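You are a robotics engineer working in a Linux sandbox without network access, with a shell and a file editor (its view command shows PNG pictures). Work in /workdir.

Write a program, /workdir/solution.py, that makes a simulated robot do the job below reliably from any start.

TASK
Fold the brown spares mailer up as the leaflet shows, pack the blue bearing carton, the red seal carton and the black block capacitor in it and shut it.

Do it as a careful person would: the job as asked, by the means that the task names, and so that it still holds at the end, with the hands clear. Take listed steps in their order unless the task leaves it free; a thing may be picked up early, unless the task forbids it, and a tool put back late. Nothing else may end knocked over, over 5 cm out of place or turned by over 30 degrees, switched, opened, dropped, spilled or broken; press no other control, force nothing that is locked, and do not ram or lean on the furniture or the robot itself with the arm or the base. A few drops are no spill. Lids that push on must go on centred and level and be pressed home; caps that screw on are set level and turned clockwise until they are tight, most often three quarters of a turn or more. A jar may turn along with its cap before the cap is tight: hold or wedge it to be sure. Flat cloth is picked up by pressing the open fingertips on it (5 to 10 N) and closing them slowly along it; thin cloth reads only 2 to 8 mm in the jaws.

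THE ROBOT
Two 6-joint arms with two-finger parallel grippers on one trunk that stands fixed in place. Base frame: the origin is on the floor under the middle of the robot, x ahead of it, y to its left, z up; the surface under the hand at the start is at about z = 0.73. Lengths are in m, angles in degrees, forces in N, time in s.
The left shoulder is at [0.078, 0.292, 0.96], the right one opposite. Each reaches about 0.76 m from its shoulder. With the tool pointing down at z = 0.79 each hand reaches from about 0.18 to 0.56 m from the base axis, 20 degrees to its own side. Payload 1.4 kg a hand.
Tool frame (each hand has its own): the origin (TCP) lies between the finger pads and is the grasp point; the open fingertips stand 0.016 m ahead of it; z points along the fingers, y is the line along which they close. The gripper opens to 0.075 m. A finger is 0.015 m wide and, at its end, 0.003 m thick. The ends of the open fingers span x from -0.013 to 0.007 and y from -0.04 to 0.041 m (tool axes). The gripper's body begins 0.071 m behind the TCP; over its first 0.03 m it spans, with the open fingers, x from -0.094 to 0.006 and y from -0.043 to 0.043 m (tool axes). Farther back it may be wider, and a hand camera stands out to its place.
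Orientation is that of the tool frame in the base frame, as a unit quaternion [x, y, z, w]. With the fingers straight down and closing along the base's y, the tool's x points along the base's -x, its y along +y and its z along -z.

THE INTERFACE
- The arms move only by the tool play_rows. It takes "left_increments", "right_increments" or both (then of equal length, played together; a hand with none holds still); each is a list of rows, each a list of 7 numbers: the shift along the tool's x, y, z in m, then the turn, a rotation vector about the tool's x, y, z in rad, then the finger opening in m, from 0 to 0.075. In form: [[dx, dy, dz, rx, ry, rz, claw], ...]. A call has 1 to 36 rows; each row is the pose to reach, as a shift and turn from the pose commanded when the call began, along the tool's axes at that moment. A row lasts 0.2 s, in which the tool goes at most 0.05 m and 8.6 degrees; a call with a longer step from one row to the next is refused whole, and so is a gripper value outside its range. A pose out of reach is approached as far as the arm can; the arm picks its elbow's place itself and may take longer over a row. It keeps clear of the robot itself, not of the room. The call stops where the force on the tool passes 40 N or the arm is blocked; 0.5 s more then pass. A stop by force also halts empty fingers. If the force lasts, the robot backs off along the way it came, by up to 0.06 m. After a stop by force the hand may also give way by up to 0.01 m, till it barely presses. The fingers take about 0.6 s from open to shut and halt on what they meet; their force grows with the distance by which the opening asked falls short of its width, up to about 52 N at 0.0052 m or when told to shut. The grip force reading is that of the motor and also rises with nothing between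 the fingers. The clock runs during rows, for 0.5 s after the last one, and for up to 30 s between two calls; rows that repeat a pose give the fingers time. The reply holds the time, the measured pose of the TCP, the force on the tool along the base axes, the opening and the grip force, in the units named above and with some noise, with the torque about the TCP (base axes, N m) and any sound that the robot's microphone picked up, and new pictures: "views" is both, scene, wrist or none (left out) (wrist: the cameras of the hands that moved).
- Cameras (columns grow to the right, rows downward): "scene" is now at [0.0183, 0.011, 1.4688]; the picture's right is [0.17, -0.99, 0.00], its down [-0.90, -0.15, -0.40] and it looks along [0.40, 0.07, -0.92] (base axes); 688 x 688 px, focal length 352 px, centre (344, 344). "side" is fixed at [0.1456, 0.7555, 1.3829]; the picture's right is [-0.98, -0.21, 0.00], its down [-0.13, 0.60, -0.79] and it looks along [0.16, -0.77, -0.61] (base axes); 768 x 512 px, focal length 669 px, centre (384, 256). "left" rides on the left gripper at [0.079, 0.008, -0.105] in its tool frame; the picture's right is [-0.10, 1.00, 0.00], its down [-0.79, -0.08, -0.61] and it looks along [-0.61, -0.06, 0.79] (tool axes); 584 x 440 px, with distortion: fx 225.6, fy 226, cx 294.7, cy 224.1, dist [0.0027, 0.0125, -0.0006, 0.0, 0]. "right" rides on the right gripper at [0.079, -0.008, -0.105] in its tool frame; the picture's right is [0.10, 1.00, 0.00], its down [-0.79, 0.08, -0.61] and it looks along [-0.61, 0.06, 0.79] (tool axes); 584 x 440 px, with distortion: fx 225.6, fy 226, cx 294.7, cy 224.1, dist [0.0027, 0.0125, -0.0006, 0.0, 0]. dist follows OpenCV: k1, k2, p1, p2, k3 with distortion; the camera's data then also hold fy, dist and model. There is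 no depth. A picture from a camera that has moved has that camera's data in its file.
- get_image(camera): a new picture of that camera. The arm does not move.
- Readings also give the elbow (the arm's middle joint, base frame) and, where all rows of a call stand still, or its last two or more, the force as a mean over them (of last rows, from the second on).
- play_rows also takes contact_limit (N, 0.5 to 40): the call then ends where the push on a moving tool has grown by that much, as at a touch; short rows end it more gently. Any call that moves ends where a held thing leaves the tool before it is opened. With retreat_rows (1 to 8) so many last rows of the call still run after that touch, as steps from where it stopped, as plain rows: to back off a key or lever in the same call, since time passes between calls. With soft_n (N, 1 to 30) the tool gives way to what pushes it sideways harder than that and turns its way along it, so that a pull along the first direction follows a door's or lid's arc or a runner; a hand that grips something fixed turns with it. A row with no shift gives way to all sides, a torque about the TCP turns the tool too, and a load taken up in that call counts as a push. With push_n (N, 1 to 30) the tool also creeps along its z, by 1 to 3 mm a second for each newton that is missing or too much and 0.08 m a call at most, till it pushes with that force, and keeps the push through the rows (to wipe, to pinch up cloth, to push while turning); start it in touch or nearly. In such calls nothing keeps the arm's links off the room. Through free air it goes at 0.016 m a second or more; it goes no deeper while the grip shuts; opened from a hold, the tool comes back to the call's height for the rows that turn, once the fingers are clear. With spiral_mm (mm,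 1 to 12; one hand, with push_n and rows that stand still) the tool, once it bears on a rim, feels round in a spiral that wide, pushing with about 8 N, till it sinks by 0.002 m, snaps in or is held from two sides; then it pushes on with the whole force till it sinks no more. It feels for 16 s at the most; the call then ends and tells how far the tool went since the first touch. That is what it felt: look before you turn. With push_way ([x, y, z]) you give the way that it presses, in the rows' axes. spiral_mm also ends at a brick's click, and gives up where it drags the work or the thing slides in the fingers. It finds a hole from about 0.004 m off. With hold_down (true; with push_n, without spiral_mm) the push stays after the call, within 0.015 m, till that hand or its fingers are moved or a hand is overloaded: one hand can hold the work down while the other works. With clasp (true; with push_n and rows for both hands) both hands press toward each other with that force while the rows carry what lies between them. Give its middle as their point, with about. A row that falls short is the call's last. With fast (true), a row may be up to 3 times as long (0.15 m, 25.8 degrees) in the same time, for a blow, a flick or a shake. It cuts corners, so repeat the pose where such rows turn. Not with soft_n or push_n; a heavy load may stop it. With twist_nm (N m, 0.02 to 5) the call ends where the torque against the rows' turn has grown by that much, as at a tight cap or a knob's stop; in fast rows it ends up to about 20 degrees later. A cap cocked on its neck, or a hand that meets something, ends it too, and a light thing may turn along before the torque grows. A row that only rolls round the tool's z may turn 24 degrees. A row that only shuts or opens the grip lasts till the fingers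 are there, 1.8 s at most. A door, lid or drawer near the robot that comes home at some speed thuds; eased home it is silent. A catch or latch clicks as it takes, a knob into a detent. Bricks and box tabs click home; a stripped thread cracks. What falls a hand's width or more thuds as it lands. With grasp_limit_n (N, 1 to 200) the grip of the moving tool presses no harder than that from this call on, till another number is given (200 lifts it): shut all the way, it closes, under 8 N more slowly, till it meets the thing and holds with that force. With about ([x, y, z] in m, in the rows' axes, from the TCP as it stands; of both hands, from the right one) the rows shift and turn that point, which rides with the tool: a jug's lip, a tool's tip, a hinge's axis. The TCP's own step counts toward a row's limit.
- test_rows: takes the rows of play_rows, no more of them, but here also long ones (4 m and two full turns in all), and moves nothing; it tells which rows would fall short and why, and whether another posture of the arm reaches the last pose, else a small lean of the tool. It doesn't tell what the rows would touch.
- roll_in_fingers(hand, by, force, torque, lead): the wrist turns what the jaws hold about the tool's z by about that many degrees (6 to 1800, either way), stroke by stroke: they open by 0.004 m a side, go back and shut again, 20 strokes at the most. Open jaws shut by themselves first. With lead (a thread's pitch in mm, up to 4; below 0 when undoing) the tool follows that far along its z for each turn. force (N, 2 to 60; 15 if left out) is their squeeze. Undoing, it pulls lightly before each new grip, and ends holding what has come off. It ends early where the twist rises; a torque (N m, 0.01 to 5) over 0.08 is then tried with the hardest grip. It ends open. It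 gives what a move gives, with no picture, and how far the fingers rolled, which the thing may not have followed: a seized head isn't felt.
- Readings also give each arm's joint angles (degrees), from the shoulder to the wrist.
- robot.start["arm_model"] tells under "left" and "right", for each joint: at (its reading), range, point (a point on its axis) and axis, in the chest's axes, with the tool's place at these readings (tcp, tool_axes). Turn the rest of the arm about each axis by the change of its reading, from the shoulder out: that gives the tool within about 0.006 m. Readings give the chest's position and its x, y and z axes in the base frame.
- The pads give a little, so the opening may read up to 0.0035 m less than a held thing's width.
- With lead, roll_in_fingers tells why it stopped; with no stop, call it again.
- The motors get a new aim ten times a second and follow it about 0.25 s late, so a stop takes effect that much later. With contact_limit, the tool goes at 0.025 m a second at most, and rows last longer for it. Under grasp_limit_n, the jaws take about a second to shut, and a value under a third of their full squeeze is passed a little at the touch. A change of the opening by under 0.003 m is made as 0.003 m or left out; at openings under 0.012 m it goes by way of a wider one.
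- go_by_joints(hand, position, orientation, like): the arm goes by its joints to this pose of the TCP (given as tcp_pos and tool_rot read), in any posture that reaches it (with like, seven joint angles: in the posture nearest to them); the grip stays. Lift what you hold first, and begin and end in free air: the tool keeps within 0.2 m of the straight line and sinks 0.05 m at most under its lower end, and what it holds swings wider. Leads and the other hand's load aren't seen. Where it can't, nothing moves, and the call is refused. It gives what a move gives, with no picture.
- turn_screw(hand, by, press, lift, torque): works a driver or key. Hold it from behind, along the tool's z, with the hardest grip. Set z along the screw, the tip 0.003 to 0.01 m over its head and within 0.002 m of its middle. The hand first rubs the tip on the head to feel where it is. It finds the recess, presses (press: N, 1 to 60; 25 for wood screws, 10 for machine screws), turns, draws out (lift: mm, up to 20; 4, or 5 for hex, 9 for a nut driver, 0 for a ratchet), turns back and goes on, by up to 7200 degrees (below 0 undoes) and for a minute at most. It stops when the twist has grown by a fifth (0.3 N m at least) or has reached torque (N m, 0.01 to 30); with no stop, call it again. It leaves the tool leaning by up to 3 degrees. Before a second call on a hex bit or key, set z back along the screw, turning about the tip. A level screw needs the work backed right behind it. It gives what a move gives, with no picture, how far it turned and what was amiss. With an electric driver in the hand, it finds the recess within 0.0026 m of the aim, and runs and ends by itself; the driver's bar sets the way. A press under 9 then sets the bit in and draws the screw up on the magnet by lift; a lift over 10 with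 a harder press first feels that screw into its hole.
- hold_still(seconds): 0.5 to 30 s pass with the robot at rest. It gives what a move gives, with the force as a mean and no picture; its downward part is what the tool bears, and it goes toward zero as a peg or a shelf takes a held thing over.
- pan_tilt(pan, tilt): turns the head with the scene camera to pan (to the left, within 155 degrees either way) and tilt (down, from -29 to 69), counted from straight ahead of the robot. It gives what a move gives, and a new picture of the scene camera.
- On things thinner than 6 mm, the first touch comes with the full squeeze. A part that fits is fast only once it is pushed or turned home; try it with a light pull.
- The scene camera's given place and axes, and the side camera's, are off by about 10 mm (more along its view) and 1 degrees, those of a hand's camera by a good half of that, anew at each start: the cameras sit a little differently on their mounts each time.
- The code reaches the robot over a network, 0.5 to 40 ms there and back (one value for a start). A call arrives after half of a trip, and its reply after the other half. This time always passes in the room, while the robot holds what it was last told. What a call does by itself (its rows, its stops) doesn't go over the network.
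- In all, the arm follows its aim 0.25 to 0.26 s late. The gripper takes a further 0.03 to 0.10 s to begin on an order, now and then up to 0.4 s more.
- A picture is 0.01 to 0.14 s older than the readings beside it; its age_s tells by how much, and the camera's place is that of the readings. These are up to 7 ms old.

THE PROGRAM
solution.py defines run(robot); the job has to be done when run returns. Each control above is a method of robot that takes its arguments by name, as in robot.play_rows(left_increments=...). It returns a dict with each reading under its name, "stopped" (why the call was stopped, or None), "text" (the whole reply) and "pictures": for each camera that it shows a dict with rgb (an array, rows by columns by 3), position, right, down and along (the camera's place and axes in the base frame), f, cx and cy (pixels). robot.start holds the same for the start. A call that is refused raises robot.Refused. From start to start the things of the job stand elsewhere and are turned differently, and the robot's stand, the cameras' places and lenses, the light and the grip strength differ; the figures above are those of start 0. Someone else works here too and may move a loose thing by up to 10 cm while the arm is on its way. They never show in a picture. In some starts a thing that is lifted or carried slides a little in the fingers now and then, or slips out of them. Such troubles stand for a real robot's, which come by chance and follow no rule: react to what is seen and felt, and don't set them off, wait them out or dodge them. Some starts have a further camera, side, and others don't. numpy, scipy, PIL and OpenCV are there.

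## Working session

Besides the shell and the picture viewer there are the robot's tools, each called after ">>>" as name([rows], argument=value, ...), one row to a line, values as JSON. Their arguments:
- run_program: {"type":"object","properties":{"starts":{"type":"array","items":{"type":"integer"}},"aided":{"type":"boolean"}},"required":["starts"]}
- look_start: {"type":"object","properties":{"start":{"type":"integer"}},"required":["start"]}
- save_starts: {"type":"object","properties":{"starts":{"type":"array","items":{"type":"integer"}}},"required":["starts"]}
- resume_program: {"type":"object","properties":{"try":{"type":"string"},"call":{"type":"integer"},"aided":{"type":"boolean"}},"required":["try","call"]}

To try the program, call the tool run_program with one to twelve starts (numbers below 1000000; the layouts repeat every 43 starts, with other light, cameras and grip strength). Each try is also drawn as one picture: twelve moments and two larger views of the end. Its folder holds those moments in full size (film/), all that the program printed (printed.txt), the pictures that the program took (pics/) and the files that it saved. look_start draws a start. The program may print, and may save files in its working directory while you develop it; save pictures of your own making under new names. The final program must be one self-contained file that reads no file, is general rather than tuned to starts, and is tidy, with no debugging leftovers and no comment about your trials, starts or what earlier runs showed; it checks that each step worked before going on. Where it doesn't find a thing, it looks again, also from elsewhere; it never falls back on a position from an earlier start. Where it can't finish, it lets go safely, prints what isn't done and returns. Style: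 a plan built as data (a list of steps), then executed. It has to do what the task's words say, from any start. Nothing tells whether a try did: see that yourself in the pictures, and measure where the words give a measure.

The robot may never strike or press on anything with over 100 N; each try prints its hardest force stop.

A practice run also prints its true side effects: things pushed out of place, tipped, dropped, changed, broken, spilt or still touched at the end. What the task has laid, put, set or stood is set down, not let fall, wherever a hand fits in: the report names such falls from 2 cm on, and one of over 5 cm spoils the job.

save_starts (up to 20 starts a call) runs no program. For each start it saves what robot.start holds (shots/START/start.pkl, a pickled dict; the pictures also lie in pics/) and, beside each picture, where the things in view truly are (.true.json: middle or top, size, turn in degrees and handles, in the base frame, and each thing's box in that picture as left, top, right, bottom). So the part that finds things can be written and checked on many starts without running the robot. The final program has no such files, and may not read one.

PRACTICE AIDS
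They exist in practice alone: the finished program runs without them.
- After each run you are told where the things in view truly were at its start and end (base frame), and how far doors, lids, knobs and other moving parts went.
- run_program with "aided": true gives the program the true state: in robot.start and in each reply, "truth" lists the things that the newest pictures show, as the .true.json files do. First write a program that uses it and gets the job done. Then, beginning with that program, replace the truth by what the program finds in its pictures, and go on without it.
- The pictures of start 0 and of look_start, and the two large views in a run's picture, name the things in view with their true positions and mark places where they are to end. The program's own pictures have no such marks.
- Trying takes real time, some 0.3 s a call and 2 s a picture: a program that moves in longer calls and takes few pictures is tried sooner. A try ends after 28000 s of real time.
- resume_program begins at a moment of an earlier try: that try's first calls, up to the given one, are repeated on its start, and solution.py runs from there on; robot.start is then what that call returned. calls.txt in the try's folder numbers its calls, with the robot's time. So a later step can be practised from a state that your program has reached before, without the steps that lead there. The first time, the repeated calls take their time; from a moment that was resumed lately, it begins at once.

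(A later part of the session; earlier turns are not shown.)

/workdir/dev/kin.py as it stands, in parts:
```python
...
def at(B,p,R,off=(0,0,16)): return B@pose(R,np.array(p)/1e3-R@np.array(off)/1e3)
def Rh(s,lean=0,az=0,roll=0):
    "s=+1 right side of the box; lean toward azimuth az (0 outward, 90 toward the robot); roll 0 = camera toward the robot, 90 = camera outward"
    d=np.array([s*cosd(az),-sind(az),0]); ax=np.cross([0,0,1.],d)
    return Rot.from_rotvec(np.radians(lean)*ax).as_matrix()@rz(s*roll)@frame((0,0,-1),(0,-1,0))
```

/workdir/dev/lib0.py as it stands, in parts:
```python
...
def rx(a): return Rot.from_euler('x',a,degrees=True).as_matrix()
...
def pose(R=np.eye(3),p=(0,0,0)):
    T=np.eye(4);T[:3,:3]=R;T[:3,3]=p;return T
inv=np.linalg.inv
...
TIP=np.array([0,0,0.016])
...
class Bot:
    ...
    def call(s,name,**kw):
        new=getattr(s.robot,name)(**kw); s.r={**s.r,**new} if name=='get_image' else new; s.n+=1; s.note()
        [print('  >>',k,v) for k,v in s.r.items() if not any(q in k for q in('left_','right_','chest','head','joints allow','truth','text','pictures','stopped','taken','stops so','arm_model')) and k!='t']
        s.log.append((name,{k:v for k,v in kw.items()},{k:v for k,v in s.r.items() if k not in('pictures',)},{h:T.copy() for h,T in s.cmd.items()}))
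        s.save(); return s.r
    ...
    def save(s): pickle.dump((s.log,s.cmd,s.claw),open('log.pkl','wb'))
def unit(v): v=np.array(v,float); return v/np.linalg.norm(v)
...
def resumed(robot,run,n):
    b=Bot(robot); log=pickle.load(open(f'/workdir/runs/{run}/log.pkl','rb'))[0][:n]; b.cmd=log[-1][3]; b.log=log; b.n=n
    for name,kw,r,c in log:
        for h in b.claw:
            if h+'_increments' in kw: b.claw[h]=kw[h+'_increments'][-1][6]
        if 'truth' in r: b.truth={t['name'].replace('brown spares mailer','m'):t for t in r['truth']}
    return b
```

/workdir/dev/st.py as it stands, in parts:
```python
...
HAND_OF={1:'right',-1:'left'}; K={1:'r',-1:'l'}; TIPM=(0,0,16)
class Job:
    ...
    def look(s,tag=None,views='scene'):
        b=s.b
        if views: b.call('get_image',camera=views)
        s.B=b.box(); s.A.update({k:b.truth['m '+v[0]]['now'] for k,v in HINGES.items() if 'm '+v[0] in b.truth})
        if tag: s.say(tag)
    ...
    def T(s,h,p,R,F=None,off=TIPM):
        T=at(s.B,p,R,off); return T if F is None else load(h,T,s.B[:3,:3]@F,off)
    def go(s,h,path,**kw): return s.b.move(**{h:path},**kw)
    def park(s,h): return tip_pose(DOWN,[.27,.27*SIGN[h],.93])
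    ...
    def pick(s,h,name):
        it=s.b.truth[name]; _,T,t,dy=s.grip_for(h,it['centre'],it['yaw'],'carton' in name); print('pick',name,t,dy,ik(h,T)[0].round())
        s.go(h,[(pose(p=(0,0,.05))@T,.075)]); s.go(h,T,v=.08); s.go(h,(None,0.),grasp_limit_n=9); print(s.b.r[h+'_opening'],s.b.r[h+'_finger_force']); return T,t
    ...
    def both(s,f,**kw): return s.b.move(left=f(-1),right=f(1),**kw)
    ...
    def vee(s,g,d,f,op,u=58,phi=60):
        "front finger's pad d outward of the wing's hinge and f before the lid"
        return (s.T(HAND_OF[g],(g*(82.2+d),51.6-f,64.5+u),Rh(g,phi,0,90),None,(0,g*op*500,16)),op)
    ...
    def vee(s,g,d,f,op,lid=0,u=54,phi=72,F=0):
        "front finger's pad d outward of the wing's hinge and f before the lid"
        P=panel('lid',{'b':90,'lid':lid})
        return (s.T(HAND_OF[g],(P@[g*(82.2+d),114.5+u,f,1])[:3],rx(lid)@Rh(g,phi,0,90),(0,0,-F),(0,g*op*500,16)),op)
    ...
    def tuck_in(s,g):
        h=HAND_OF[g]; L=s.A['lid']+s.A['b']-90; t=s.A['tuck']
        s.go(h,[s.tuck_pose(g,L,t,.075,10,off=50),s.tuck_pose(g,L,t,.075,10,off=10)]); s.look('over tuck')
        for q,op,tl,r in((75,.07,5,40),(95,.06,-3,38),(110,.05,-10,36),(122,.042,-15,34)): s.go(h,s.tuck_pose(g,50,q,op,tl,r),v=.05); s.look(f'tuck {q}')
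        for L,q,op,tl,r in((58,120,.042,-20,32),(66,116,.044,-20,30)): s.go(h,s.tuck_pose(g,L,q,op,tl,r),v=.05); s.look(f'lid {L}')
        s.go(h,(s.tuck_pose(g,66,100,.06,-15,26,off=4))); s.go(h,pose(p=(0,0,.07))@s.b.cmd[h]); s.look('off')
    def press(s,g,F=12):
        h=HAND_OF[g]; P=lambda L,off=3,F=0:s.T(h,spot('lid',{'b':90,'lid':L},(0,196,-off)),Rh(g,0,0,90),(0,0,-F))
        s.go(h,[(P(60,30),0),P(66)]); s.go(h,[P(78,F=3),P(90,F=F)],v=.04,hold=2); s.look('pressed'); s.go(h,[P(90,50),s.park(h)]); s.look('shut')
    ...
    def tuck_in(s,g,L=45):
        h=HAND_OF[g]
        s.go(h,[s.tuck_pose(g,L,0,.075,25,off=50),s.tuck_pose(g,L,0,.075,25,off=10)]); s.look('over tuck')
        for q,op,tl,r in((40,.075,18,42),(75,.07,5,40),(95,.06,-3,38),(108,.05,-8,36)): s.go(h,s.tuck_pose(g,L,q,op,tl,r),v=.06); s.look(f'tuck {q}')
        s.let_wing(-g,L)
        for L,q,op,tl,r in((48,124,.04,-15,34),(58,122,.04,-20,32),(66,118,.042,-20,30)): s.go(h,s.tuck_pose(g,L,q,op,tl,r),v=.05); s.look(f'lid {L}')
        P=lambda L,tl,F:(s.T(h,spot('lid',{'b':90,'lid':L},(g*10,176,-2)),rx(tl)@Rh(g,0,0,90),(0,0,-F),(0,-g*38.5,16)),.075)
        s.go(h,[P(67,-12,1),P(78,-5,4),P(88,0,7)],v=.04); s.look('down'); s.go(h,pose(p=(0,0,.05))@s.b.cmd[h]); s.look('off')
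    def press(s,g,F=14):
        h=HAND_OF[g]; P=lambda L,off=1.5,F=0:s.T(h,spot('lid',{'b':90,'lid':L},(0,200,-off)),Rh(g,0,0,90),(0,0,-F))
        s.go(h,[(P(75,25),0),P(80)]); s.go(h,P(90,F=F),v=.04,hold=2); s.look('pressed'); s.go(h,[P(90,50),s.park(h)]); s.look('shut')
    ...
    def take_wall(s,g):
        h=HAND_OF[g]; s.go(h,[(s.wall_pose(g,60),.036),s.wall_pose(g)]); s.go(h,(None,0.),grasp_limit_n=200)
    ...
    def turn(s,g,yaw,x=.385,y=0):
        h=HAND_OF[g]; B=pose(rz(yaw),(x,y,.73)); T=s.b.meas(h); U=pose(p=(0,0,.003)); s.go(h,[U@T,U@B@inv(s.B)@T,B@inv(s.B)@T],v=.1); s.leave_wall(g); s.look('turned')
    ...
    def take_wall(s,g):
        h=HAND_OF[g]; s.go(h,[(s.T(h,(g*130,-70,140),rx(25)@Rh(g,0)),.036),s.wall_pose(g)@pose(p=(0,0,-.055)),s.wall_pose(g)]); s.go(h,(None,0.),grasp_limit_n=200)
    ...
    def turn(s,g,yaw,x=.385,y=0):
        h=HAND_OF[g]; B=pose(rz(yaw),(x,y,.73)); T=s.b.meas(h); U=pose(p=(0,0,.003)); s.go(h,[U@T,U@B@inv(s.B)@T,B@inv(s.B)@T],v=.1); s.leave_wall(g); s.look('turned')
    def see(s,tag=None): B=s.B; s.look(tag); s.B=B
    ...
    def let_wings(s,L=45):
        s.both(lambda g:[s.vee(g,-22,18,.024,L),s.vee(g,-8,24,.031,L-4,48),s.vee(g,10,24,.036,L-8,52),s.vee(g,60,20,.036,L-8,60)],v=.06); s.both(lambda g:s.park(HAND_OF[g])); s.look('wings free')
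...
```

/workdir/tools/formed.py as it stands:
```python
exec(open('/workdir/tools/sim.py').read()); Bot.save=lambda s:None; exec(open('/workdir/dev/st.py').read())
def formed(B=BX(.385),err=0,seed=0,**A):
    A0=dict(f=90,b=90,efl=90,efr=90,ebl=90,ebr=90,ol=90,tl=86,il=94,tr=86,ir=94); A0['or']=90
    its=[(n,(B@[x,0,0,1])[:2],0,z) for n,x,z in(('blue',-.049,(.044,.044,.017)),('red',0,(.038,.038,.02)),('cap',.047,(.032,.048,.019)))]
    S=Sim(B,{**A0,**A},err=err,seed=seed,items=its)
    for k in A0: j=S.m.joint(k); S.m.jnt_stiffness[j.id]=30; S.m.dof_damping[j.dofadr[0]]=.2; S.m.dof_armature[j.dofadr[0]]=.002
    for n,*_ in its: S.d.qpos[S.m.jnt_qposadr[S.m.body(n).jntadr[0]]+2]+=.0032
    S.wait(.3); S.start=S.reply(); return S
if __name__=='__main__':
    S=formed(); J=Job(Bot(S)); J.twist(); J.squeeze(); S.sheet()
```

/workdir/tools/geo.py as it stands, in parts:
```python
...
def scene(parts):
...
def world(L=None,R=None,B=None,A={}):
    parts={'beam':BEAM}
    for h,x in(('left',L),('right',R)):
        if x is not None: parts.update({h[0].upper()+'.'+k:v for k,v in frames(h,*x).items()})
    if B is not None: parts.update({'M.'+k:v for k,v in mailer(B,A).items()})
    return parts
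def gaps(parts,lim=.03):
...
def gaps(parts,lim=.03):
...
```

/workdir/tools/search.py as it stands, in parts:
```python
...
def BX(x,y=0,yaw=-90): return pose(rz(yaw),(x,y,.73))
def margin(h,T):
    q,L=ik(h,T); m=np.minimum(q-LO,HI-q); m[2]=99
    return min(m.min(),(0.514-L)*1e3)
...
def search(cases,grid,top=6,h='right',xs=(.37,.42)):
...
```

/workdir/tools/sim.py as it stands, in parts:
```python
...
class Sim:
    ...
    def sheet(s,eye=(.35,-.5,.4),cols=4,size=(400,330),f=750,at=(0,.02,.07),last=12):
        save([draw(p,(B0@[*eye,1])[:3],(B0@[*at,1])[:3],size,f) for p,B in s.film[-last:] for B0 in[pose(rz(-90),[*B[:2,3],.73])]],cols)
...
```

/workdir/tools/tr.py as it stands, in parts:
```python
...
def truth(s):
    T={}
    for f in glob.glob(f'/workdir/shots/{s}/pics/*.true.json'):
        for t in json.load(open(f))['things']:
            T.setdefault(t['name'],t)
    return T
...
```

```bash
cd /workdir; cat >> dev/st.py <<'E'
    def pack(s,g,name,x):
        h=HAND_OF[g]; T,t=s.pick(h,name)
        if t:
            c=(T@[*TIP,1])[:3]; o=np.array([.06,-.3*g,c[2]]); D=pose(p=unit(c-o)*(.42-np.linalg.norm(c-o)))@T
            s.go(h,[pose(p=(0,0,.012))@T,pose(p=(0,0,.012))@D,D]); s.go(h,(None,.075)); s.go(h,[pose(p=(0,0,.06))@D,s.park(h)]); s.look(); T,t=s.pick(h,name)
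        R=Rh(g,0,0,90); w=s.b.r[h+'_opening']; way=[s.park(h),s.T(h,(g*160,-45,130),R),s.T(h,(x,-18,100),R),s.T(h,(x,-2,70),R)]
        s.go(h,[pose(p=(0,0,.12))@T]+way); s.go(h,s.T(h,(x,-2,6),R),v=.06); s.see('in')
        s.go(h,(None,w+.008)); s.go(h,way[::-1]); s.look('out')
        it=s.b.truth.get(name); print(it and ((inv(s.B)@[*it['centre'],1])[:3]*1e3).round(), it and (it['yaw'],it.get('tilt')))
    def clamp(s,g,lid=0,u=40,deep=28):
        h=HAND_OF[g]; s.go(h,[s.vee(g,90,20,.04,lid,u+20),s.vee(g,-deep,20,.04,lid,u)]); s.go(h,(None,0.),grasp_limit_n=200); s.go(h,s.vee(g,-deep,1.5,0.,lid,u,F=4)); s.see('clamped')
    def unclamp(s,g,lid=0,u=40):
        h=HAND_OF[g]; s.go(h,(None,.03)); s.go(h,s.vee(g,75,15,.03,lid,u+15))
    def fold_wing(s,g,L=0):
        h=HAND_OF[g]
        s.go(h,[s.vee(g,75,-22,.04,L,56),s.vee(g,36,-18,.04,L,54)]); s.see('behind wing')
        s.go(h,[s.vee(g,d,f,op,L,u) for d,f,op,u in((32,6,.04,52),(20,22,.04,50),(0,26,.034,46),(-14,20,.028,44),(-27,14,.021,44))],v=.06); s.see('pushed')
        s.go(h,[s.vee(g,-26,4,.006,L),s.vee(g,-25,3,0.,L,F=3)],v=.03,hold=2); print(s.b.r[h+'_opening']); s.see('squeezed')
    def tilt_lid(s,top=50):
        s.both(lambda g:[s.vee(g,-24,3,0.,a,F=4) for a in np.linspace(0,top,5)[1:]],v=.06); s.see('lid forward')
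E
cat >> tools/formed.py <<'E'
E
python3 - <<'E'
s=open('/workdir/tools/formed.py').read().split('if __name__')[0]
s=s.replace("def formed(B=BX(.385),err=0,seed=0,**A):","def formed(B=BX(.385),err=0,seed=0,items=None,**A):").replace("    S=Sim(B","    its=items or its\n    S=Sim(B").replace("+=.0032","+=0 if items else .0032")
open('/workdir/tools/formed.py','w').write(s)
E
cat > /tmp/t4.py <<'E'
exec(open('/workdir/tools/formed.py').read())
S=formed(items=[('blue bearing carton',(.528,.243),72,(.044,.044,.017)),('red seal carton',(.53,.33),-118,(.038,.038,.02)),('black block capacitor',(.648,-.285),131,(.048,.032,.019))]); J=Job(Bot(S)); J.only=('lid','tuck','wl','wr')
J.take_wall(1); J.turn(1,-58); J.pack(-1,'blue bearing carton',-49); J.pack(-1,'red seal carton',-2)
J.take_wall(-1); J.turn(-1,-122); J.pack(1,'black block capacitor',47); J.take_wall(1); J.turn(1,-90)
E
cat > /tmp/t5.py <<'E'
exec(open('/workdir/tools/formed.py').read())
S=formed(tuck=42); J=Job(Bot(S)); J.only=('lid','tuck','wl','wr')
J.clamp(1); J.fold_wing(-1); J.unclamp(1); J.fold_wing(1); J.tilt_lid(50); J.let_wings(50); J.tuck_in(-1); J.press(-1); S.sheet(last=16,eye=(.5,-.2,.25))
E
(python3 /tmp/t4.py > /tmp/o4.txt 2>&1 &); python3 /tmp/t5.py 2>&1 | cut -c1-300; sleep 20; cut -c1-300 /tmp/o4.txt
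```

```text
5 clamped lid=4 tuck=42 | 0.388 0.002 0.731 -90 0 | l[-248 -108  220][-1  1  0] r[ 56  49 106][ 0 -1  7] R.fm0|lid:13 R.fm0|wr:6 R.fm1|lid:13 R.fm1|wr:8 R.fm2|wr:7 R.fm3|wr:7 R.fp0|lid:15 R.fp0|wr:6 R.fp1|lid:13 R.fp1|wr:8 R.fp2|wr:7 R.fp3|wr:7
7 behind wing lid=4 tuck=42 | 0.388 0.002 0.731 -90 0 | l[-116   86  120][1 0 1] r[ 56  49 106][0 0 5] R.fm0|lid:13 R.fm0|wr:7 R.fm1|lid:13 R.fm1|wr:9 R.fm2|wr:9 R.fm3|wr:9 R.fp0|lid:14 R.fp0|wr:7 R.fp1|lid:13 R.fp1|wr:9 R.fp2|wr:9 R.fp3|wr:9
9 pushed lid=4 tuck=42 wl=146 | 0.39 0.001 0.731 -90 0 | l[-58  40 106][-5 -1  2] r[ 56  48 106][3 0 6] L.fm0|wl:6 L.fm1|wl:1 L.fp0|lid:2 R.fm0|lid:15 R.fm0|wr:7 R.fm1|lid:13 R.fm1|wr:11 R.fm2|wr:10 R.fm3|wr:9 R.fp0|lid:15 R.fp0|wr:7 R.fp1|lid:13 R.fp1|wr:10 R.fp2|wr:10 R.fp3|wr:10
0.0026
11 squeezed lid=4 tuck=42 wl=180 | 0.389 0.001 0.731 -90 0 | l[-58  48 106][-2  0  2] r[ 56  49 106][3 1 8] L.fm0|lid:22 L.fm0|wl:18 L.fm1|lid:18 L.fm1|wl:16 L.fp0|lid:23 L.fp0|wl:16 L.fp1|lid:17 L.fp1|wl:17 R.fm0|lid:13 R.fm0|wr:9 R.fm1|lid:14 R.fm1|wr:11 R.fm2|wr:10 R.fm3|wr:10 R.fp0|lid:15 R.fp0|
15 behind wing lid=3 tuck=42 wl=180 | 0.384 0.0 0.731 -90 0 | l[-58  49 106][-1 -1  3] r[118  90 120][0 0 0] L.fm0|lid:22 L.fm0|wl:18 L.fm1|lid:19 L.fm1|wl:17 L.fp0|lid:26 L.fp0|wl:16 L.fp1|lid:17 L.fp1|wl:16 R.fm0|lid:1 R.fm0|wr:1 R.fm1|lid:1 R.fm1|wr:1 R.fm2|wr:1 R.fp0|lid:3
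17 pushed lid=3 tuck=42 wl=180 wr=144 | 0.388 0.002 0.731 -89 0 | l[-58  49 106][-4  1  4] r[ 62  41 106][ 4 -3 -1] L.fm0|lid:22 L.fm0|wl:17 L.fm1|lid:19 L.fm1|wl:17 L.fp0|lid:26 L.fp0|wl:17 L.fp1|lid:18 L.fp1|wl:16 R.fm0|lid:1 R.fp0|wr:7
0.0024
19 squeezed lid=4 tuck=42 wl=180 wr=180 | 0.387 0.002 0.731 -90 0 | l[-58  49 106][-6  1  3] r[ 61  49 106][2 2 3] L.fm0|lid:22 L.fm0|wl:17 L.fm1|lid:17 L.fm1|wl:17 L.fp0|lid:24 L.fp0|wl:16 L.fp1|lid:17 L.fp1|wl:16 R.fm0|lid:20 R.fm0|wr:13 R.fm1|lid:18 R.fm1|wr:15 R.fp0|lid:26 R.fp0|wr:24 R.fp1|lid:
21 lid forward lid=51 tuck=42 wl=180 wr=180 | 0.383 0.001 0.731 -90 0 | l[-58  19  91][-3 -2  3] r[61 20 90][ 3 -1  6] L.fm0|lid:23 L.fm0|wl:16 L.fm1|lid:18 L.fm1|wl:18 L.fp0|lid:26 L.fp0|wl:17 L.fp1|lid:20 L.fp1|wl:14 R.fm0|lid:28 R.fm0|wr:10 R.fm1|lid:20 R.fm1|wr:12 R.fp0|lid:27 R.fp0|wr:11 R.fp1|
24 wings free lid=24 tuck=42 wl=94 wr=94 | 0.386 0.004 0.731 -87 0 | l[-271 -102  200][0 0 1] r[ 267 -130  200][ 0  0 -1] L.fm0|wl:6 L.fm1|wl:1 L.fp0|lid:5 L.fp0|wl:1 L.fp1|lid:3 L.fp1|wl:2 R.fm0|lid:6 R.fm0|wr:2 R.fm1|lid:2 R.fm1|wr:1 R.fp0|wr:7
26 over tuck lid=24 tuck=42 wl=94 wr=94 | 0.386 0.005 0.731 -87 0 | l[  1 -14 183][ 0  0 -1] r[132  76 110][1 1 0] 
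28 lid low lid=53 tuck=52 wl=94 wr=94 | 0.386 0.006 0.731 -87 0 | l[  1 -61 121][-1 -1  1] r[132  75 110][ 1  0 -1] L.fm0|tuck:1 L.fp0|tuck:2
30 stop lid=53 tuck=52 wl=94 wr=94 | 0.386 0.007 0.731 -88 0 | l[  3 -61 121][-1 -1  1] r[ 5 60 50][1 0 0] L.fm0|tuck:1 L.fp0|tuck:2
32 tuck pushed lid=45 tuck=128 wl=94 wr=94 | 0.392 0.01 0.731 -90 0 | l[  4 -27 105][-3 -7  4] r[ 6 57 51][1 7 0] L.fm0|tuck:1 L.fp0|tuck:8 R.fp0|b:9
34 tuck low lid=63 tuck=123 wl=94 wr=94 | 0.394 0.01 0.731 -91 0 | l[  4 -39  77][-2 -7  2] r[ 5 56 51][0 8 0] L.fp0|tuck:8 R.fp0|b:9
36 tuck free lid=64 tuck=104 wl=94 wr=94 | 0.391 0.011 0.731 -92 0 | l[-26 -83 140][ 1 -1 -1] r[ 284 -111  200][ 2 -1 -1] L.fp0|tuck:6 R.fp0|b:8
39 pressed lid=93 tuck=86 wl=94 wr=94 | 0.388 0.014 0.731 -92 0 | l[  2 -30  61][-1  0  6] r[ 288 -108  200][0 1 0] L.fm0|lid:6 L.fp0|lid:8
41 shut lid=88 tuck=92 wl=94 wr=94 | 0.388 0.014 0.731 -92 0 | l[-251 -126  200][0 0 0] r[ 288 -108  200][1 0 0] L.fp0|lid:4
7 turned  | 0.382 0.004 0.731 -60 0 | l[-264   35  220][ 0 -1  1] r[ 182 -234  200][0 0 0] R.fm0|or:38 R.fm1|or:29 R.fp0|ir:31 R.fp1|f:4 R.fp1|ir:37
pick blue bearing carton 0 0 [  8.  71.  46.  63.  90. -10.]
0.0439 9.0
  >> left hand out of reach row 4 (array([  7.8873,  73.1705,  13.76  ,  93.0695,  90.    , -10.1127]), np.float64(0.5170530353225057))
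STOP None [('left hand out of reach', 'row 4 (array([  7.8873,  73.1705,  13.76  ,  93.0695,  90.    , -10.1127]), np.float64(0.5170530353225057))')]
13 in  | 0.297 -0.057 0.731 -60 0 | l[-60 102   7][ 0  0 -1] r[ 171 -130  200][-1 -1  1] L.fm0|I.blue bearing carton:26 L.fp0|I.blue bearing carton:26 L.plate|lid:1
16 out  | 0.27 -0.051 0.731 -50 0 | l[-246  206  200][1 0 1] r[ 168 -141  200][0 1 1] L.fm0|I.blue bearing carton:9 L.fm3|lid:3 L.fm3|tuck:1 L.fp0|I.blue bearing carton:9
[-20. 127.   8.] (30, None)
pick red seal carton 0 0 [ -1.  69.  50.  61.  90. -29.]
0.0379 9.0
22 in  | 0.272 -0.044 0.731 -46 0 | l[ 1 -9 11][0 1 7] r[ 161 -158  200][ 0  0 -1] L.fm0|I.red seal carton:27 L.fm0|beam:34 L.fm1|f:5 L.fp0|I.red seal carton:29 NEAR L.fm0|beam:-24 NEAR L.fp0|beam:-12 NEAR L.fp1|beam:7 NEAR L.fm1|beam:-3
25 out  | 0.272 -0.044 0.731 -46 0 | l[-227  217  200][0 1 1] r[ 161 -158  200][0 0 0] L.fm0|I.red seal carton:10 L.fm0|beam:53 L.fm1|f:3 L.fm1|beam:20 L.fp0|I.red seal carton:9 NEAR L.fm1|beam:-3 NEAR L.fm0|beam:-24 NEAR L.fp0|beam:-10 NEAR L.fp1|beam:7
[-6. -7. 13.] (-146, None)
  >> left hand out of reach row 9 (array([ 78.2223,  14.8284, 114.6593,  70.5415, 120.6373, 122.9785]), np.float64(0.3288809194470615))
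STOP None [('left hand out of reach', 'row 9 (array([ 78.2223,  14.8284, 114.6593,  70.5415, 120.6373, 122.9785]), np.float64(0.3288809194470615))')]
STOP force []
31 turned lid=20 tuck=3 | 0.289 -0.04 0.736 -46 5 | l[-49  91 123][0 1 0] r[ 152 -173  200][ 0 -1  1] L.cam|beam:336 L.plate|tuck:2 NEAR L.fp0|beam:-1 NEAR L.cam|beam:-12
pick black block capacitor 38 0 [  8.  71.  48.  37. 121.  50.]
0.0319 9.0
pick black block capacitor 0 0 [-3. 53. 81. 46. 90. 46.]
0.0319 9.0
STOP force []
STOP force []
44 in lid=18 wl=-28 | 0.282 -0.025 0.735 -9 2 | l[ 20 100 124][0 9 2] r[  56 -101  100][  1 -11   1] L.cam|lid:18 L.cam|wl:14 L.cam|beam:55 L.m5|R.m4:94 L.m5|R.m5:65 L.plate|tuck:25 R.fm0|I.black block capacitor:27 R.fm3|tuck:1 R.fp0|I.black block capacitor:27 R.plate|tuck:14 NEAR L.cam|beam:-6 NEAR
STOP force []
47 out lid=19 tuck=4 wl=-34 | 0.287 -0.018 0.735 -5 3 | l[ 22  92 124][ 0 14  5] r[  54 -104   93][  1 -15   2] L.cam|wl:8 L.cam|beam:26 L.m5|R.m4:68 L.plate|tuck:8 R.fm0|I.black block capacitor:10 R.fp0|I.black block capacitor:10 R.plate|tuck:6 NEAR L.cam|beam:-6 NEAR L.m5|R.body:-17 NEAR L.m5|R.m5
[  48. -116.    9.] (-49, None)
53 turned lid=48 tuck=-3 wl=-23 wr=-13 | 0.295 0.007 0.731 20 0 | l[ 41  39 123][ 0 -1  1] r[-113 -245  191][-1  0  0] L.cam|wl:9 L.cam|beam:13 L.fm0|lid:1 L.m5|R.m4:28 L.m5|R.m5:67 L.plate|tuck:13 R.fm3|tuck:4 R.fp0|or:2 R.fp1|tuck:1 R.fp2|tuck:19 R.fp3|tuck:6 R.plate|tuck:8 NEAR L.cam|beam:-6 NEAR
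```

```bash
cd /workdir; sed -i 's/s.go(h,\[pose(p=(0,0,.12))@T\]+way)/s.go(h,[pose(p=(0,0,.05))@T]+way)/' dev/st.py; cat > dev/e25.py <<'E'
def run(robot):
    b=resumed(robot,'048_start29',241); b.strict=True; J=Job(b); J.only=('lid','tuck','wl','wr')
    try:
        J.clamp(1); J.fold_wing(-1); J.unclamp(1); J.fold_wing(1); J.tilt_lid(50); J.let_wings(50); J.tuck_in(-1); J.press(-1); b.call('hold_still',seconds=5); J.look('later')
    except SystemExit as e: print(e); J.look('abort')
E
cat dev/lib0.py dev/kin.py dev/st.py dev/e25.py > solution.py; sed -n 238,243p runs/048_start29/calls.txt; (python3 /tmp/t4.py > /tmp/o4.txt 2>&1 &)
```

```text
238 427.4 s get_image
239 428.4 s play_rows
240 431.2 s play_rows
241 431.2 s get_image
242 435.6 s play_rows
243 435.6 s get_image
```

>>> resume_program(try="048_start29", call=241, aided=true)

```text
start 29: the program ran to its end; ended at 495 s after 43 calls; force stops 0; side effects: none; picture: runs/049_start29/film.png
truly, at the start (base frame, m): brown spares mailer middle [0.42, -0.002, 0.731], turned -89.0 degrees; blue bearing carton middle [0.528, 0.243, 0.738], turned 72.0 degrees; brown spares mailer inside top [0.424, -0.002, 0.733], turned -89.0 degrees; red seal carton middle [0.53, 0.33, 0.74], turned -118.0 degrees; black block capacitor middle [0.648, -0.285, 0.739], turned 131.0 degrees; brown spares mailer right front ear middle [0.341, -0.116, 0.731], turned to -0.0 degrees (shut 90.0, open 0.0); brown spares mailer right wall top middle [0.424, -0.161, 0.731], turned to -0.0 degrees (shut 90.0, open 0.0); brown spares mailer right outer wall middle [0.423, -0.127, 0.731], turned to -0.0 degrees (shut 90.0, open 0.0); brown spares mailer right inner wall middle [0.425, -0.195, 0.731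], turned to -0.0 degrees (shut 90.0, open 0.0); brown spares mailer right back ear middle [0.504, -0.112, 0.731], turned to 0.0 degrees (shut 90.0, open 0.0); brown spares mailer front wall middle [0.337, -0.004, 0.731], turned to 0.0 degrees (shut 90.0, open 0.0); brown spares mailer back wall middle [0.503, 0.001, 0.731], turned to -0.0 degrees (shut 90.0, open 0.0); brown spares mailer right lid wing middle [0.587, -0.102, 0.731], turned to 0.0 degrees (shut 90.0, open 0.0); large former block middle [0.42, 0.49, 0.736], turned -8.0 degrees; brown spares mailer left front ear middle [0.335, 0.109, 0.731], turned to -0.0 degrees (shut 90.0, open 0.0); brown spares mailer lid middle [0.584, 0.003, 0.731], turned to -0.0 degrees (shut 90.0, open 0.0)
truly, at the end (base frame, m): brown spares mailer middle [0.434, -0.024, 0.732], turned -103.0 degrees; blue bearing carton middle [0.528, 0.243, 0.738], turned 72.0 degrees; brown spares mailer inside top [0.438, -0.025, 0.733], turned -103.0 degrees; red seal carton middle [0.53, 0.33, 0.74], turned -118.0 degrees; black block capacitor middle [0.648, -0.285, 0.739], turned 131.0 degrees; brown spares mailer right lid wing middle [0.432, -0.131, 0.835], turned to -5.5 degrees (shut 90.0, open 0.0); brown spares mailer right wall top middle [0.414, -0.111, 0.794], turned to 94.9 degrees (shut 90.0, open 0.0); brown spares mailer right outer wall middle [0.413, -0.115, 0.763], turned to 89.6 degrees (shut 90.0, open 0.0); brown spares mailer right inner wall middle [0.415, -0.108, 0.763], turned to 84.5 degrees (shut 90.0, open 0.0); brown spares mailer tuck flap middle [0.398, -0.015, 0.879], turned to 41.4 degrees (shut 90.0, open 0.0); brown spares mailer left lid wing middle [0.479, 0.074, 0.835], turned to -2.8 degrees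 (shut 90.0, open 0.0); brown spares mailer left front ear middle [0.426, 0.071, 0.762], turned to 89.4 degrees (shut 90.0, open 0.0); brown spares mailer left wall top middle [0.455, 0.064, 0.794], turned to 94.9 degrees (shut 90.0, open 0.0); brown spares mailer lid middle [0.454, -0.028, 0.834], turned to 36.7 degrees (shut 90.0, open 0.0); brown spares mailer left outer wall middle [0.455, 0.067, 0.763], turned to 89.6 degrees (shut 90.0, open 0.0); brown spares mailer left inner wall middle [0.454, 0.061, 0.763], turned to 84.4 degrees (shut 90.0, open 0.0)
truly, parts that move: brown spares mailer right front ear turns from 90 (shut) to 0 (open) degrees: -0 at the start, -0 to 90 on the way, 89.4 at the end; brown spares mailer right wall top turns from 90 (shut) to 0 (open) degrees: -0 at the start, -0 to 95 on the way, 94.9 at the end; brown spares mailer right outer wall turns from 90 (shut) to 0 (open) degrees: -0 at the start, -0 to 90.4 on the way, 89.6 at the end; brown spares mailer right inner wall turns from 90 (shut) to 0 (open) degrees: -0 at the start, -0 to 101.7 on the way, 84.5 at the end; brown spares mailer right back ear turns from 90 (shut) to 0 (open) degrees: 0 at the start, 0 to 0 on the way, 0 at the end; brown spares mailer front wall turns from 90 (shut) to 0 (open) degrees: 0 at the start, 0 to 89.5 on the way, 89.5 at the end; brown spares mailer back wall turns from 90 (shut) to 0 (open) degrees: -0 at the start, -0 to 91.3 on the way, 91.2 at the end; brown spares mailer right lid wing turns from 90 (shut) to 0 (open) degrees: 0 at the start, -19.1 to 16.9 on the way, -5.5 at the end
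246 clamped tuck=40 | 0.388 0.009 0.732 -94.0 0 | l[-253 -136  199][0 0 0] r[ 64  48 105][1 1 6] 
248 behind wing tuck=40 | 0.388 0.009 0.731 -94.0 0 | l[-109   83  118][-1  2  1] r[ 64  47 105][-1 -1  4] 
250 pushed wl=45 lid=6 tuck=40 | 0.386 -0.001 0.736 -94.0 5 | l[-77  67 103][-24   2   8] r[ 61  50 104][20 -2 11] 
0.0
252 squeezed wl=49 lid=4 tuck=40 | 0.386 0.002 0.734 -94.0 3 | l[-68  62  99][-12   2   4] r[ 62  49 104][16 -3 10] 
256 behind wing wl=22 tuck=40 | 0.375 0.002 0.731 -86.0 0 | l[-51  67 101][0 0 1] r[133  82 120][ 1  0 -1] 
258 pushed wl=22 tuck=40 | 0.353 0.021 0.731 -95.0 0 | l[-44  82 101][-1  0  0] r[ 74  82 110][ 0 -1  1] 
0.0
260 squeezed wl=22 tuck=40 | 0.353 0.021 0.731 -95.0 0 | l[-44  82 101][1 0 2] r[ 79  81 103][0 0 0] 
262 lid forward wl=16 wr=17 lid=37 tuck=40 | 0.322 0.025 0.732 -83.0 0 | l[-19  80  94][-3 -1 11] r[95 63 89][3 0 4] 
265 wings free wl=19 wr=4 lid=19 tuck=40 | 0.311 0.025 0.732 -87.0 0 | l[-245  -28  200][-1  2  0] r[290 -57 202][ 0  0 -1] 
267 over tuck wl=19 wr=4 lid=19 tuck=40 | 0.311 0.025 0.732 -87.0 0 | l[ -1  -6 188][-1 -1  0] r[130  76 110][ 0 -1 -1] 
269 lid low wl=5 wr=4 lid=48 tuck=49 | 0.309 0.022 0.735 -87.0 11 | l[  0 -57 125][0 0 4] r[127  78 110][0 0 0] 
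271 stop wl=4 wr=4 lid=48 tuck=48 | 0.309 0.022 0.735 -87.0 11 | l[  0 -57 125][ 0 -1  3] r[ 0 63 51][ 0 -1  0] 
273 tuck pushed wl=4 wr=-8 lid=67 tuck=50 | 0.325 0.025 0.732 -92.0 0 | l[  1 -45  99][-2 -9  5] r[ 1 50 49][ 3  7 -2] 
275 tuck low wl=4 wr=-19 lid=81 tuck=50 | 0.325 0.025 0.732 -92.0 0 | l[  1 -51  75][-1 -7  4] r[ 1 51 49][2 9 1] 
277 tuck free wl=-3 wr=-6 lid=43 tuck=42 | 0.309 0.035 0.732 -94.0 3 | l[-21 -77 139][1 0 0] r[304 -19 200][0 1 0] 
280 pressed wl=-3 wr=-6 lid=41 tuck=42 | 0.394 -0.009 0.732 -107.0 0 | l[  -7 -126   60][0 0 1] r[283 -45 200][-1  0  0] 
282 shut wl=-3 wr=-6 lid=37 tuck=41 | 0.434 -0.024 0.732 -103.0 0 | l[-250 -225  200][1 1 0] r[ 274 -107  200][-1  1  0] 
284 later wl=-3 wr=-6 lid=37 tuck=41 | 0.434 -0.024 0.732 -103.0 0 | l[-250 -225  200][-1  1  0] r[ 274 -107  200][0 1 0]
```

```bash
cd /workdir; ls runs/049_start29/pics runs/049_start29/film | head -60 | tr '\n' ' '; cut -c1-250 /tmp/o4.txt; python3 - <<'E'
from PIL import Image
import glob,numpy as np
fs=sorted(glob.glob('/workdir/runs/049_start29/pics/*scene.png'))[1:5]
W=Image.new('RGB',(1500,1200))
for i,f in enumerate(fs):
    m=np.array(Image.open(f).crop((250,290,450,450)).resize((750,600),Image.LANCZOS))/255.
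    W.paste(Image.fromarray((m**.6*255).astype('uint8')),(750*(i%2),600*(i//2)))
W.save('/tmp/v/a.png')
E
```

```text
runs/049_start29/film: 00_405s.png 01_431s.png 02_438s.png 03_445s.png 04_450s.png 05_455s.png 06_464s.png 07_471s.png 08_474s.png 09_481s.png 10_490s.png 11_495s.png  runs/049_start29/pics: 293_scene.json 293_scene.png 294_scene.json 294_scene.png 298_scene.json 298_scene.png 300_scene.json 300_scene.png 302_scene.json 302_scene.png 304_scene.json 304_scene.png 308_scene.json 308_scene.png 310_scene.json 310_scene.png 312_scene.json 312_scene.png 314_scene.json 314_scene.png 317_scene.json 317_scene.png 319_scene.json 319_scene.png 321_scene.json 321_scene.png 323_scene.json 323_scene.png 325_scene.json 325_scene.png 327_scene.json 327_scene.png 329_scene.json 329_scene.png 332_scene.json 332_scene.png 334_scene.json 334_scene.png 336_scene.json 336_scene.png 7 turned  | 0.382 0.004 0.731 -60 0 | l[-264   35  220][ 0 -1  1] r[ 182 -234  200][0 0 0] R.fm0|or:38 R.fm1|or:29 R.fp0|ir:31 R.fp1|f:4 R.fp1|ir:37
pick blue bearing carton 0 0 [  8.  71.  46.  63.  90. -10.]
0.0439 9.0
13 in  | 0.385 0.01 0.731 -57 0 | l[-45  -6   7][0 0 1] r[ 172 -249  200][-1 -1  1] L.fm0|I.blue bearing carton:26 L.fm1|f:2 L.fp0|I.blue bearing carton:26
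16 out  | 0.384 0.01 0.731 -56 0 | l[-279   51  200][1 0 1] r[ 168 -251  200][0 1 1] L.fm0|I.blue bearing carton:9 L.fm1|f:2 L.fp0|I.blue bearing carton:9 L.m5|tuck:1
[-45.  -4.  11.] (31, None)
pick red seal carton 0 0 [ -1.  69.  50.  61.  90. -29.]
0.0379 9.0
22 in  | 0.388 0.019 0.733 -51 2 | l[  3 -10   9][0 1 3] r[ 150 -274  200][ 0  0 -1] L.fm0|I.red seal carton:11 L.fm1|f:5 L.fp0|I.red seal carton:11
25 out  | 0.387 0.018 0.731 -51 0 | l[-269   68  200][0 1 1] r[ 150 -272  200][0 0 0] L.fm0|I.red seal carton:10 L.fm1|f:6 L.fp0|I.red seal carton:10 L.fp0|base:7
[ 3. -9. 13.] (-146, None)
STOP force []
31 turned  | 0.434 0.038 0.731 -68 0 | l[-276  -65  200][0 0 0] r[ 224 -267  200][ 0 -1  1] L.cam|beam:62 L.fp0|lid:1 L.fp0|wl:1 L.fp1|tuck:2 L.fp2|tuck:2 NEAR L.cam|beam:-11
pick black block capacitor 38 0 [  8.  71.  48.  37. 121.  50.]
0.0319 9.0
pick black block capacitor 0 0 [-3. 53. 81. 46. 90. 46.]
0.0319 9.0
44 in lid=-9 tuck=100 | 0.45 0.062 0.731 -63 0 | l[-267  -66  200][ 0  0 -2] r[ 55 -14  11][-1 -1  4] R.body|tuck:3 R.fm0|I.black block capacitor:27 R.fp0|I.black block capacitor:27 R.fp1|f:5 R.m5|tuck:12
47 out tuck=53 | 0.452 0.063 0.731 -62 0 | l[-268  -64  200][0 1 0] r[ 209 -317  200][-1 -2  0] R.body|tuck:2 R.fm0|I.black block capacitor:10 R.fp0|I.black block capacitor:10 R.fp1|f:8 R.m5|tuck:4
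[ 55. -12.  12.] (-64, None)
53 turned tuck=53 | 0.438 0.029 0.731 -60 0 | l[-293  -25  200][1 0 1] r[ 174 -294  200][ 0 -1  0] R.fm0|or:38 R.fm1|or:29 R.fp0|ir:31 R.fp1|f:4 R.fp1|ir:37 R.fp3|tuck:1 R.plate|tuck:1
```

View /tmp/v/a.png

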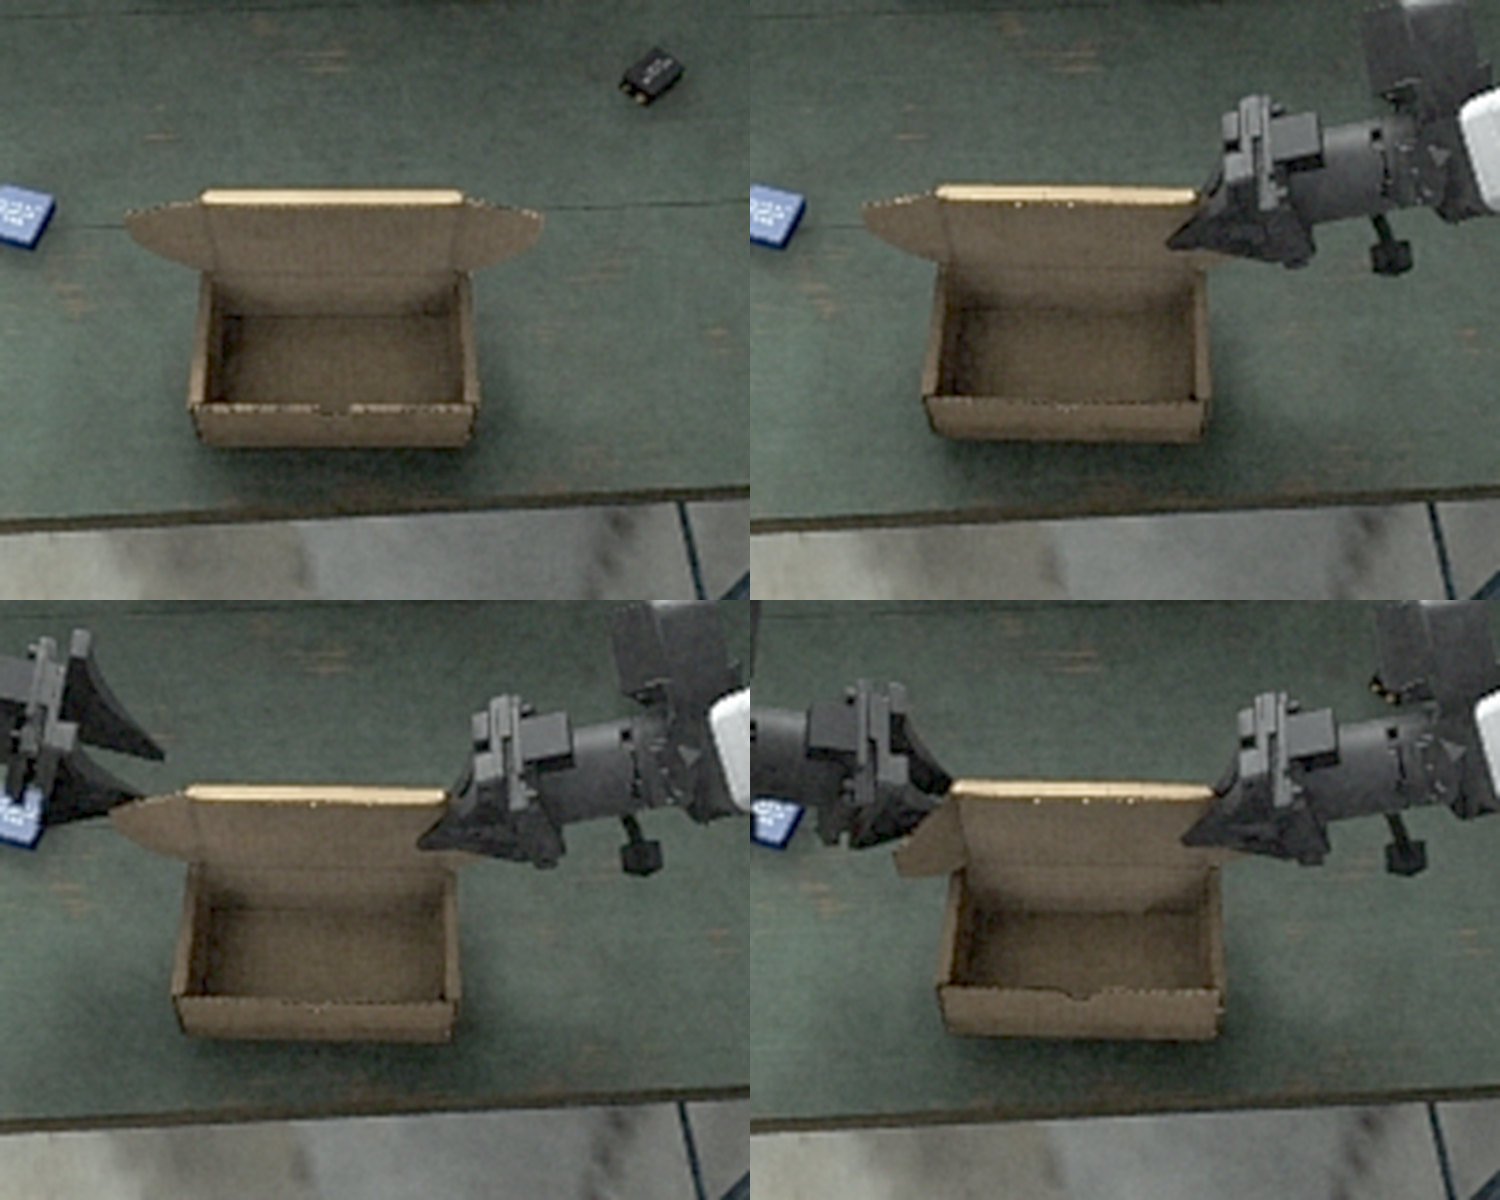

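```bash
cd /workdir; cat > /tmp/s1.py <<'E'
exec(open('/workdir/tools/search.py').read())
A=dict(f=90,b=90,efl=90,efr=90,ebl=90,ebr=90,ol=90,tl=90,il=90,tr=90,ir=90); A['or']=90
def ev(B,p,R,op,lid=0):
    out={}
    for up in (0,35,70):
        T=at(B,np.array(p)+[0,-.12*up,up],R); jm=margin('left',T)
        if jm<3: return None
        for (a,b),x in gaps(world((T,op),None,B,{**A,'lid':lid}),.03).items():
            if b in('M.base','table'): continue
            k='fing' if a[2]=='f' and a[3] in'pm' else 'plate' if 'plate' in a else 'wrist'
            if x*1e3<out.get(k,(99,))[0]: out[k]=(round(x*1e3),a[2:],b[2:])
    return out
for yaw in (-90,-75,-60,-45,-30):
  for lid in (0,):
    for t,sd,y in((0,0,-2),(0,8,9),(20,0,-2),(20,8,9)):
        print(yaw,lid,t,sd,[ (x,o and [o.get(k,(30,))[0] for k in('fing','plate','wrist')]) for x in(-46,3,49) for o in [ev(BX(.385,0,yaw),(x,y,7),rx(sd)@Rh(-1,t,0,90),.05,lid)]])
print('closing along x')
for yaw in (-90,-75,-60):
    for t in (15,22,30):
        print(yaw,t,[ (x,y,o and [o.get(k,(30,))[0] for k in('fing','plate','wrist')]) for x in(-30,30) for y in(-10,10) for o in [ev(BX(.385,0,yaw),(x,y,7),rx(t)@Rh(-1,0),.05)]])
E
python3 /tmp/s1.py
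```

```text
-90 0 0 0 [(-46, [2, 2, -37]), (3, [2, 2, -14]), (49, [-16, 2, 20])]
-90 0 0 8 [(-46, [2, 4, -22]), (3, [2, 4, -2]), (49, [-22, 4, 26])]
-90 0 20 0 [(-46, [0, 2, -40]), (3, [0, 2, -37]), (49, [0, 2, -26])]
-90 0 20 8 [(-46, [1, 2, -23]), (3, [1, 2, -20]), (49, [1, 2, -12])]
-75 0 0 0 [(-46, [2, 2, -24]), (3, [2, 2, -1]), (49, [-16, 2, 22])]
-75 0 0 8 [(-46, [2, 4, -8]), (3, [2, 4, 13]), (49, [-22, 4, 26])]
-75 0 20 0 [(-46, [0, 2, -27]), (3, [0, 2, -23]), (49, [0, 2, -8])]
-75 0 20 8 [(-46, [1, 2, -9]), (3, [0, 2, -5]), (49, [-1, 2, 7])]
-60 0 0 0 [(-46, [2, 2, -6]), (3, [2, 2, 10]), (49, None)]
-60 0 0 8 [(-46, [2, 4, 11]), (3, [2, 4, 25]), (49, None)]
-60 0 20 0 [(-46, [1, 2, -8]), (3, [0, 2, -5]), (49, [0, 2, 6])]
-60 0 20 8 [(-46, [1, 2, 10]), (3, [1, 2, 13]), (49, [1, 2, 13])]
-45 0 0 0 [(-46, [2, 2, 16]), (3, [2, 2, 16]), (49, None)]
-45 0 0 8 [(-46, [2, 4, 26]), (3, [2, 4, 26]), (49, None)]
-45 0 20 0 [(-46, [0, 2, 17]), (3, [0, 2, 16]), (49, [-1, 2, 15])]
-45 0 20 8 [(-46, [1, 2, 27]), (3, [0, 2, 25]), (49, [0, 2, 13])]
-30 0 0 0 [(-46, [2, 2, 14]), (3, [2, 2, 14]), (49, None)]
-30 0 0 8 [(-46, [2, 4, 25]), (3, [2, 4, 26]), (49, None)]
-30 0 20 0 [(-46, [0, 2, 18]), (3, [-1, 2, 7]), (49, [-1, 2, 7])]
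-30 0 20 8 [(-46, [1, 2, 27]), (3, [1, 2, 19]), (49, [1, 2, 13])]
closing along x
-90 15 [(-30, -10, [-13, -11, -24]), (-30, 10, [-33, -31, -44]), (30, -10, [-13, -11, -15]), (30, 10, [-33, -31, -31])]
-90 22 [(-30, -10, [-1, 3, 0]), (-30, 10, [-21, -17, -21]), (30, -10, [-1, 3, 7]), (30, 10, [-21, -17, -11])]
-90 30 [(-30, -10, [-1, 16, 29]), (-30, 10, [-6, 0, 8]), (30, -10, [-1, 16, 30]), (30, 10, [-6, 0, 10])]
-75 15 [(-30, -10, [-13, -11, -12]), (-30, 10, [-33, -31, -34]), (30, -10, [-13, -11, -5]), (30, 10, [-33, -31, -17])]
-75 22 [(-30, -10, [-1, 3, 11]), (-30, 10, [-21, -17, -9]), (30, -10, [-1, 3, 11]), (30, 10, [-21, -17, -9])]
-75 30 [(-30, -10, [-1, 16, 30]), (-30, 10, [-6, 0, 10]), (30, -10, [-1, 16, 30]), (30, 10, [-6, 0, 10])]
-60 15 [(-30, -10, [-13, -11, -5]), (-30, 10, [-33, -31, -17]), (30, -10, [-13, -11, -5]), (30, 10, [-33, -31, -17])]
-60 22 [(-30, -10, [-1, 3, 11]), (-30, 10, [-21, -17, -9]), (30, -10, [-1, 3, 11]), (30, 10, [-21, -17, -9])]
-60 30 [(-30, -10, [-1, 16, 30]), (-30, 10, [-6, 0, 10]), (30, -10, [-1, 16, 30]), (30, 10, [-6, 0, 10])]
```

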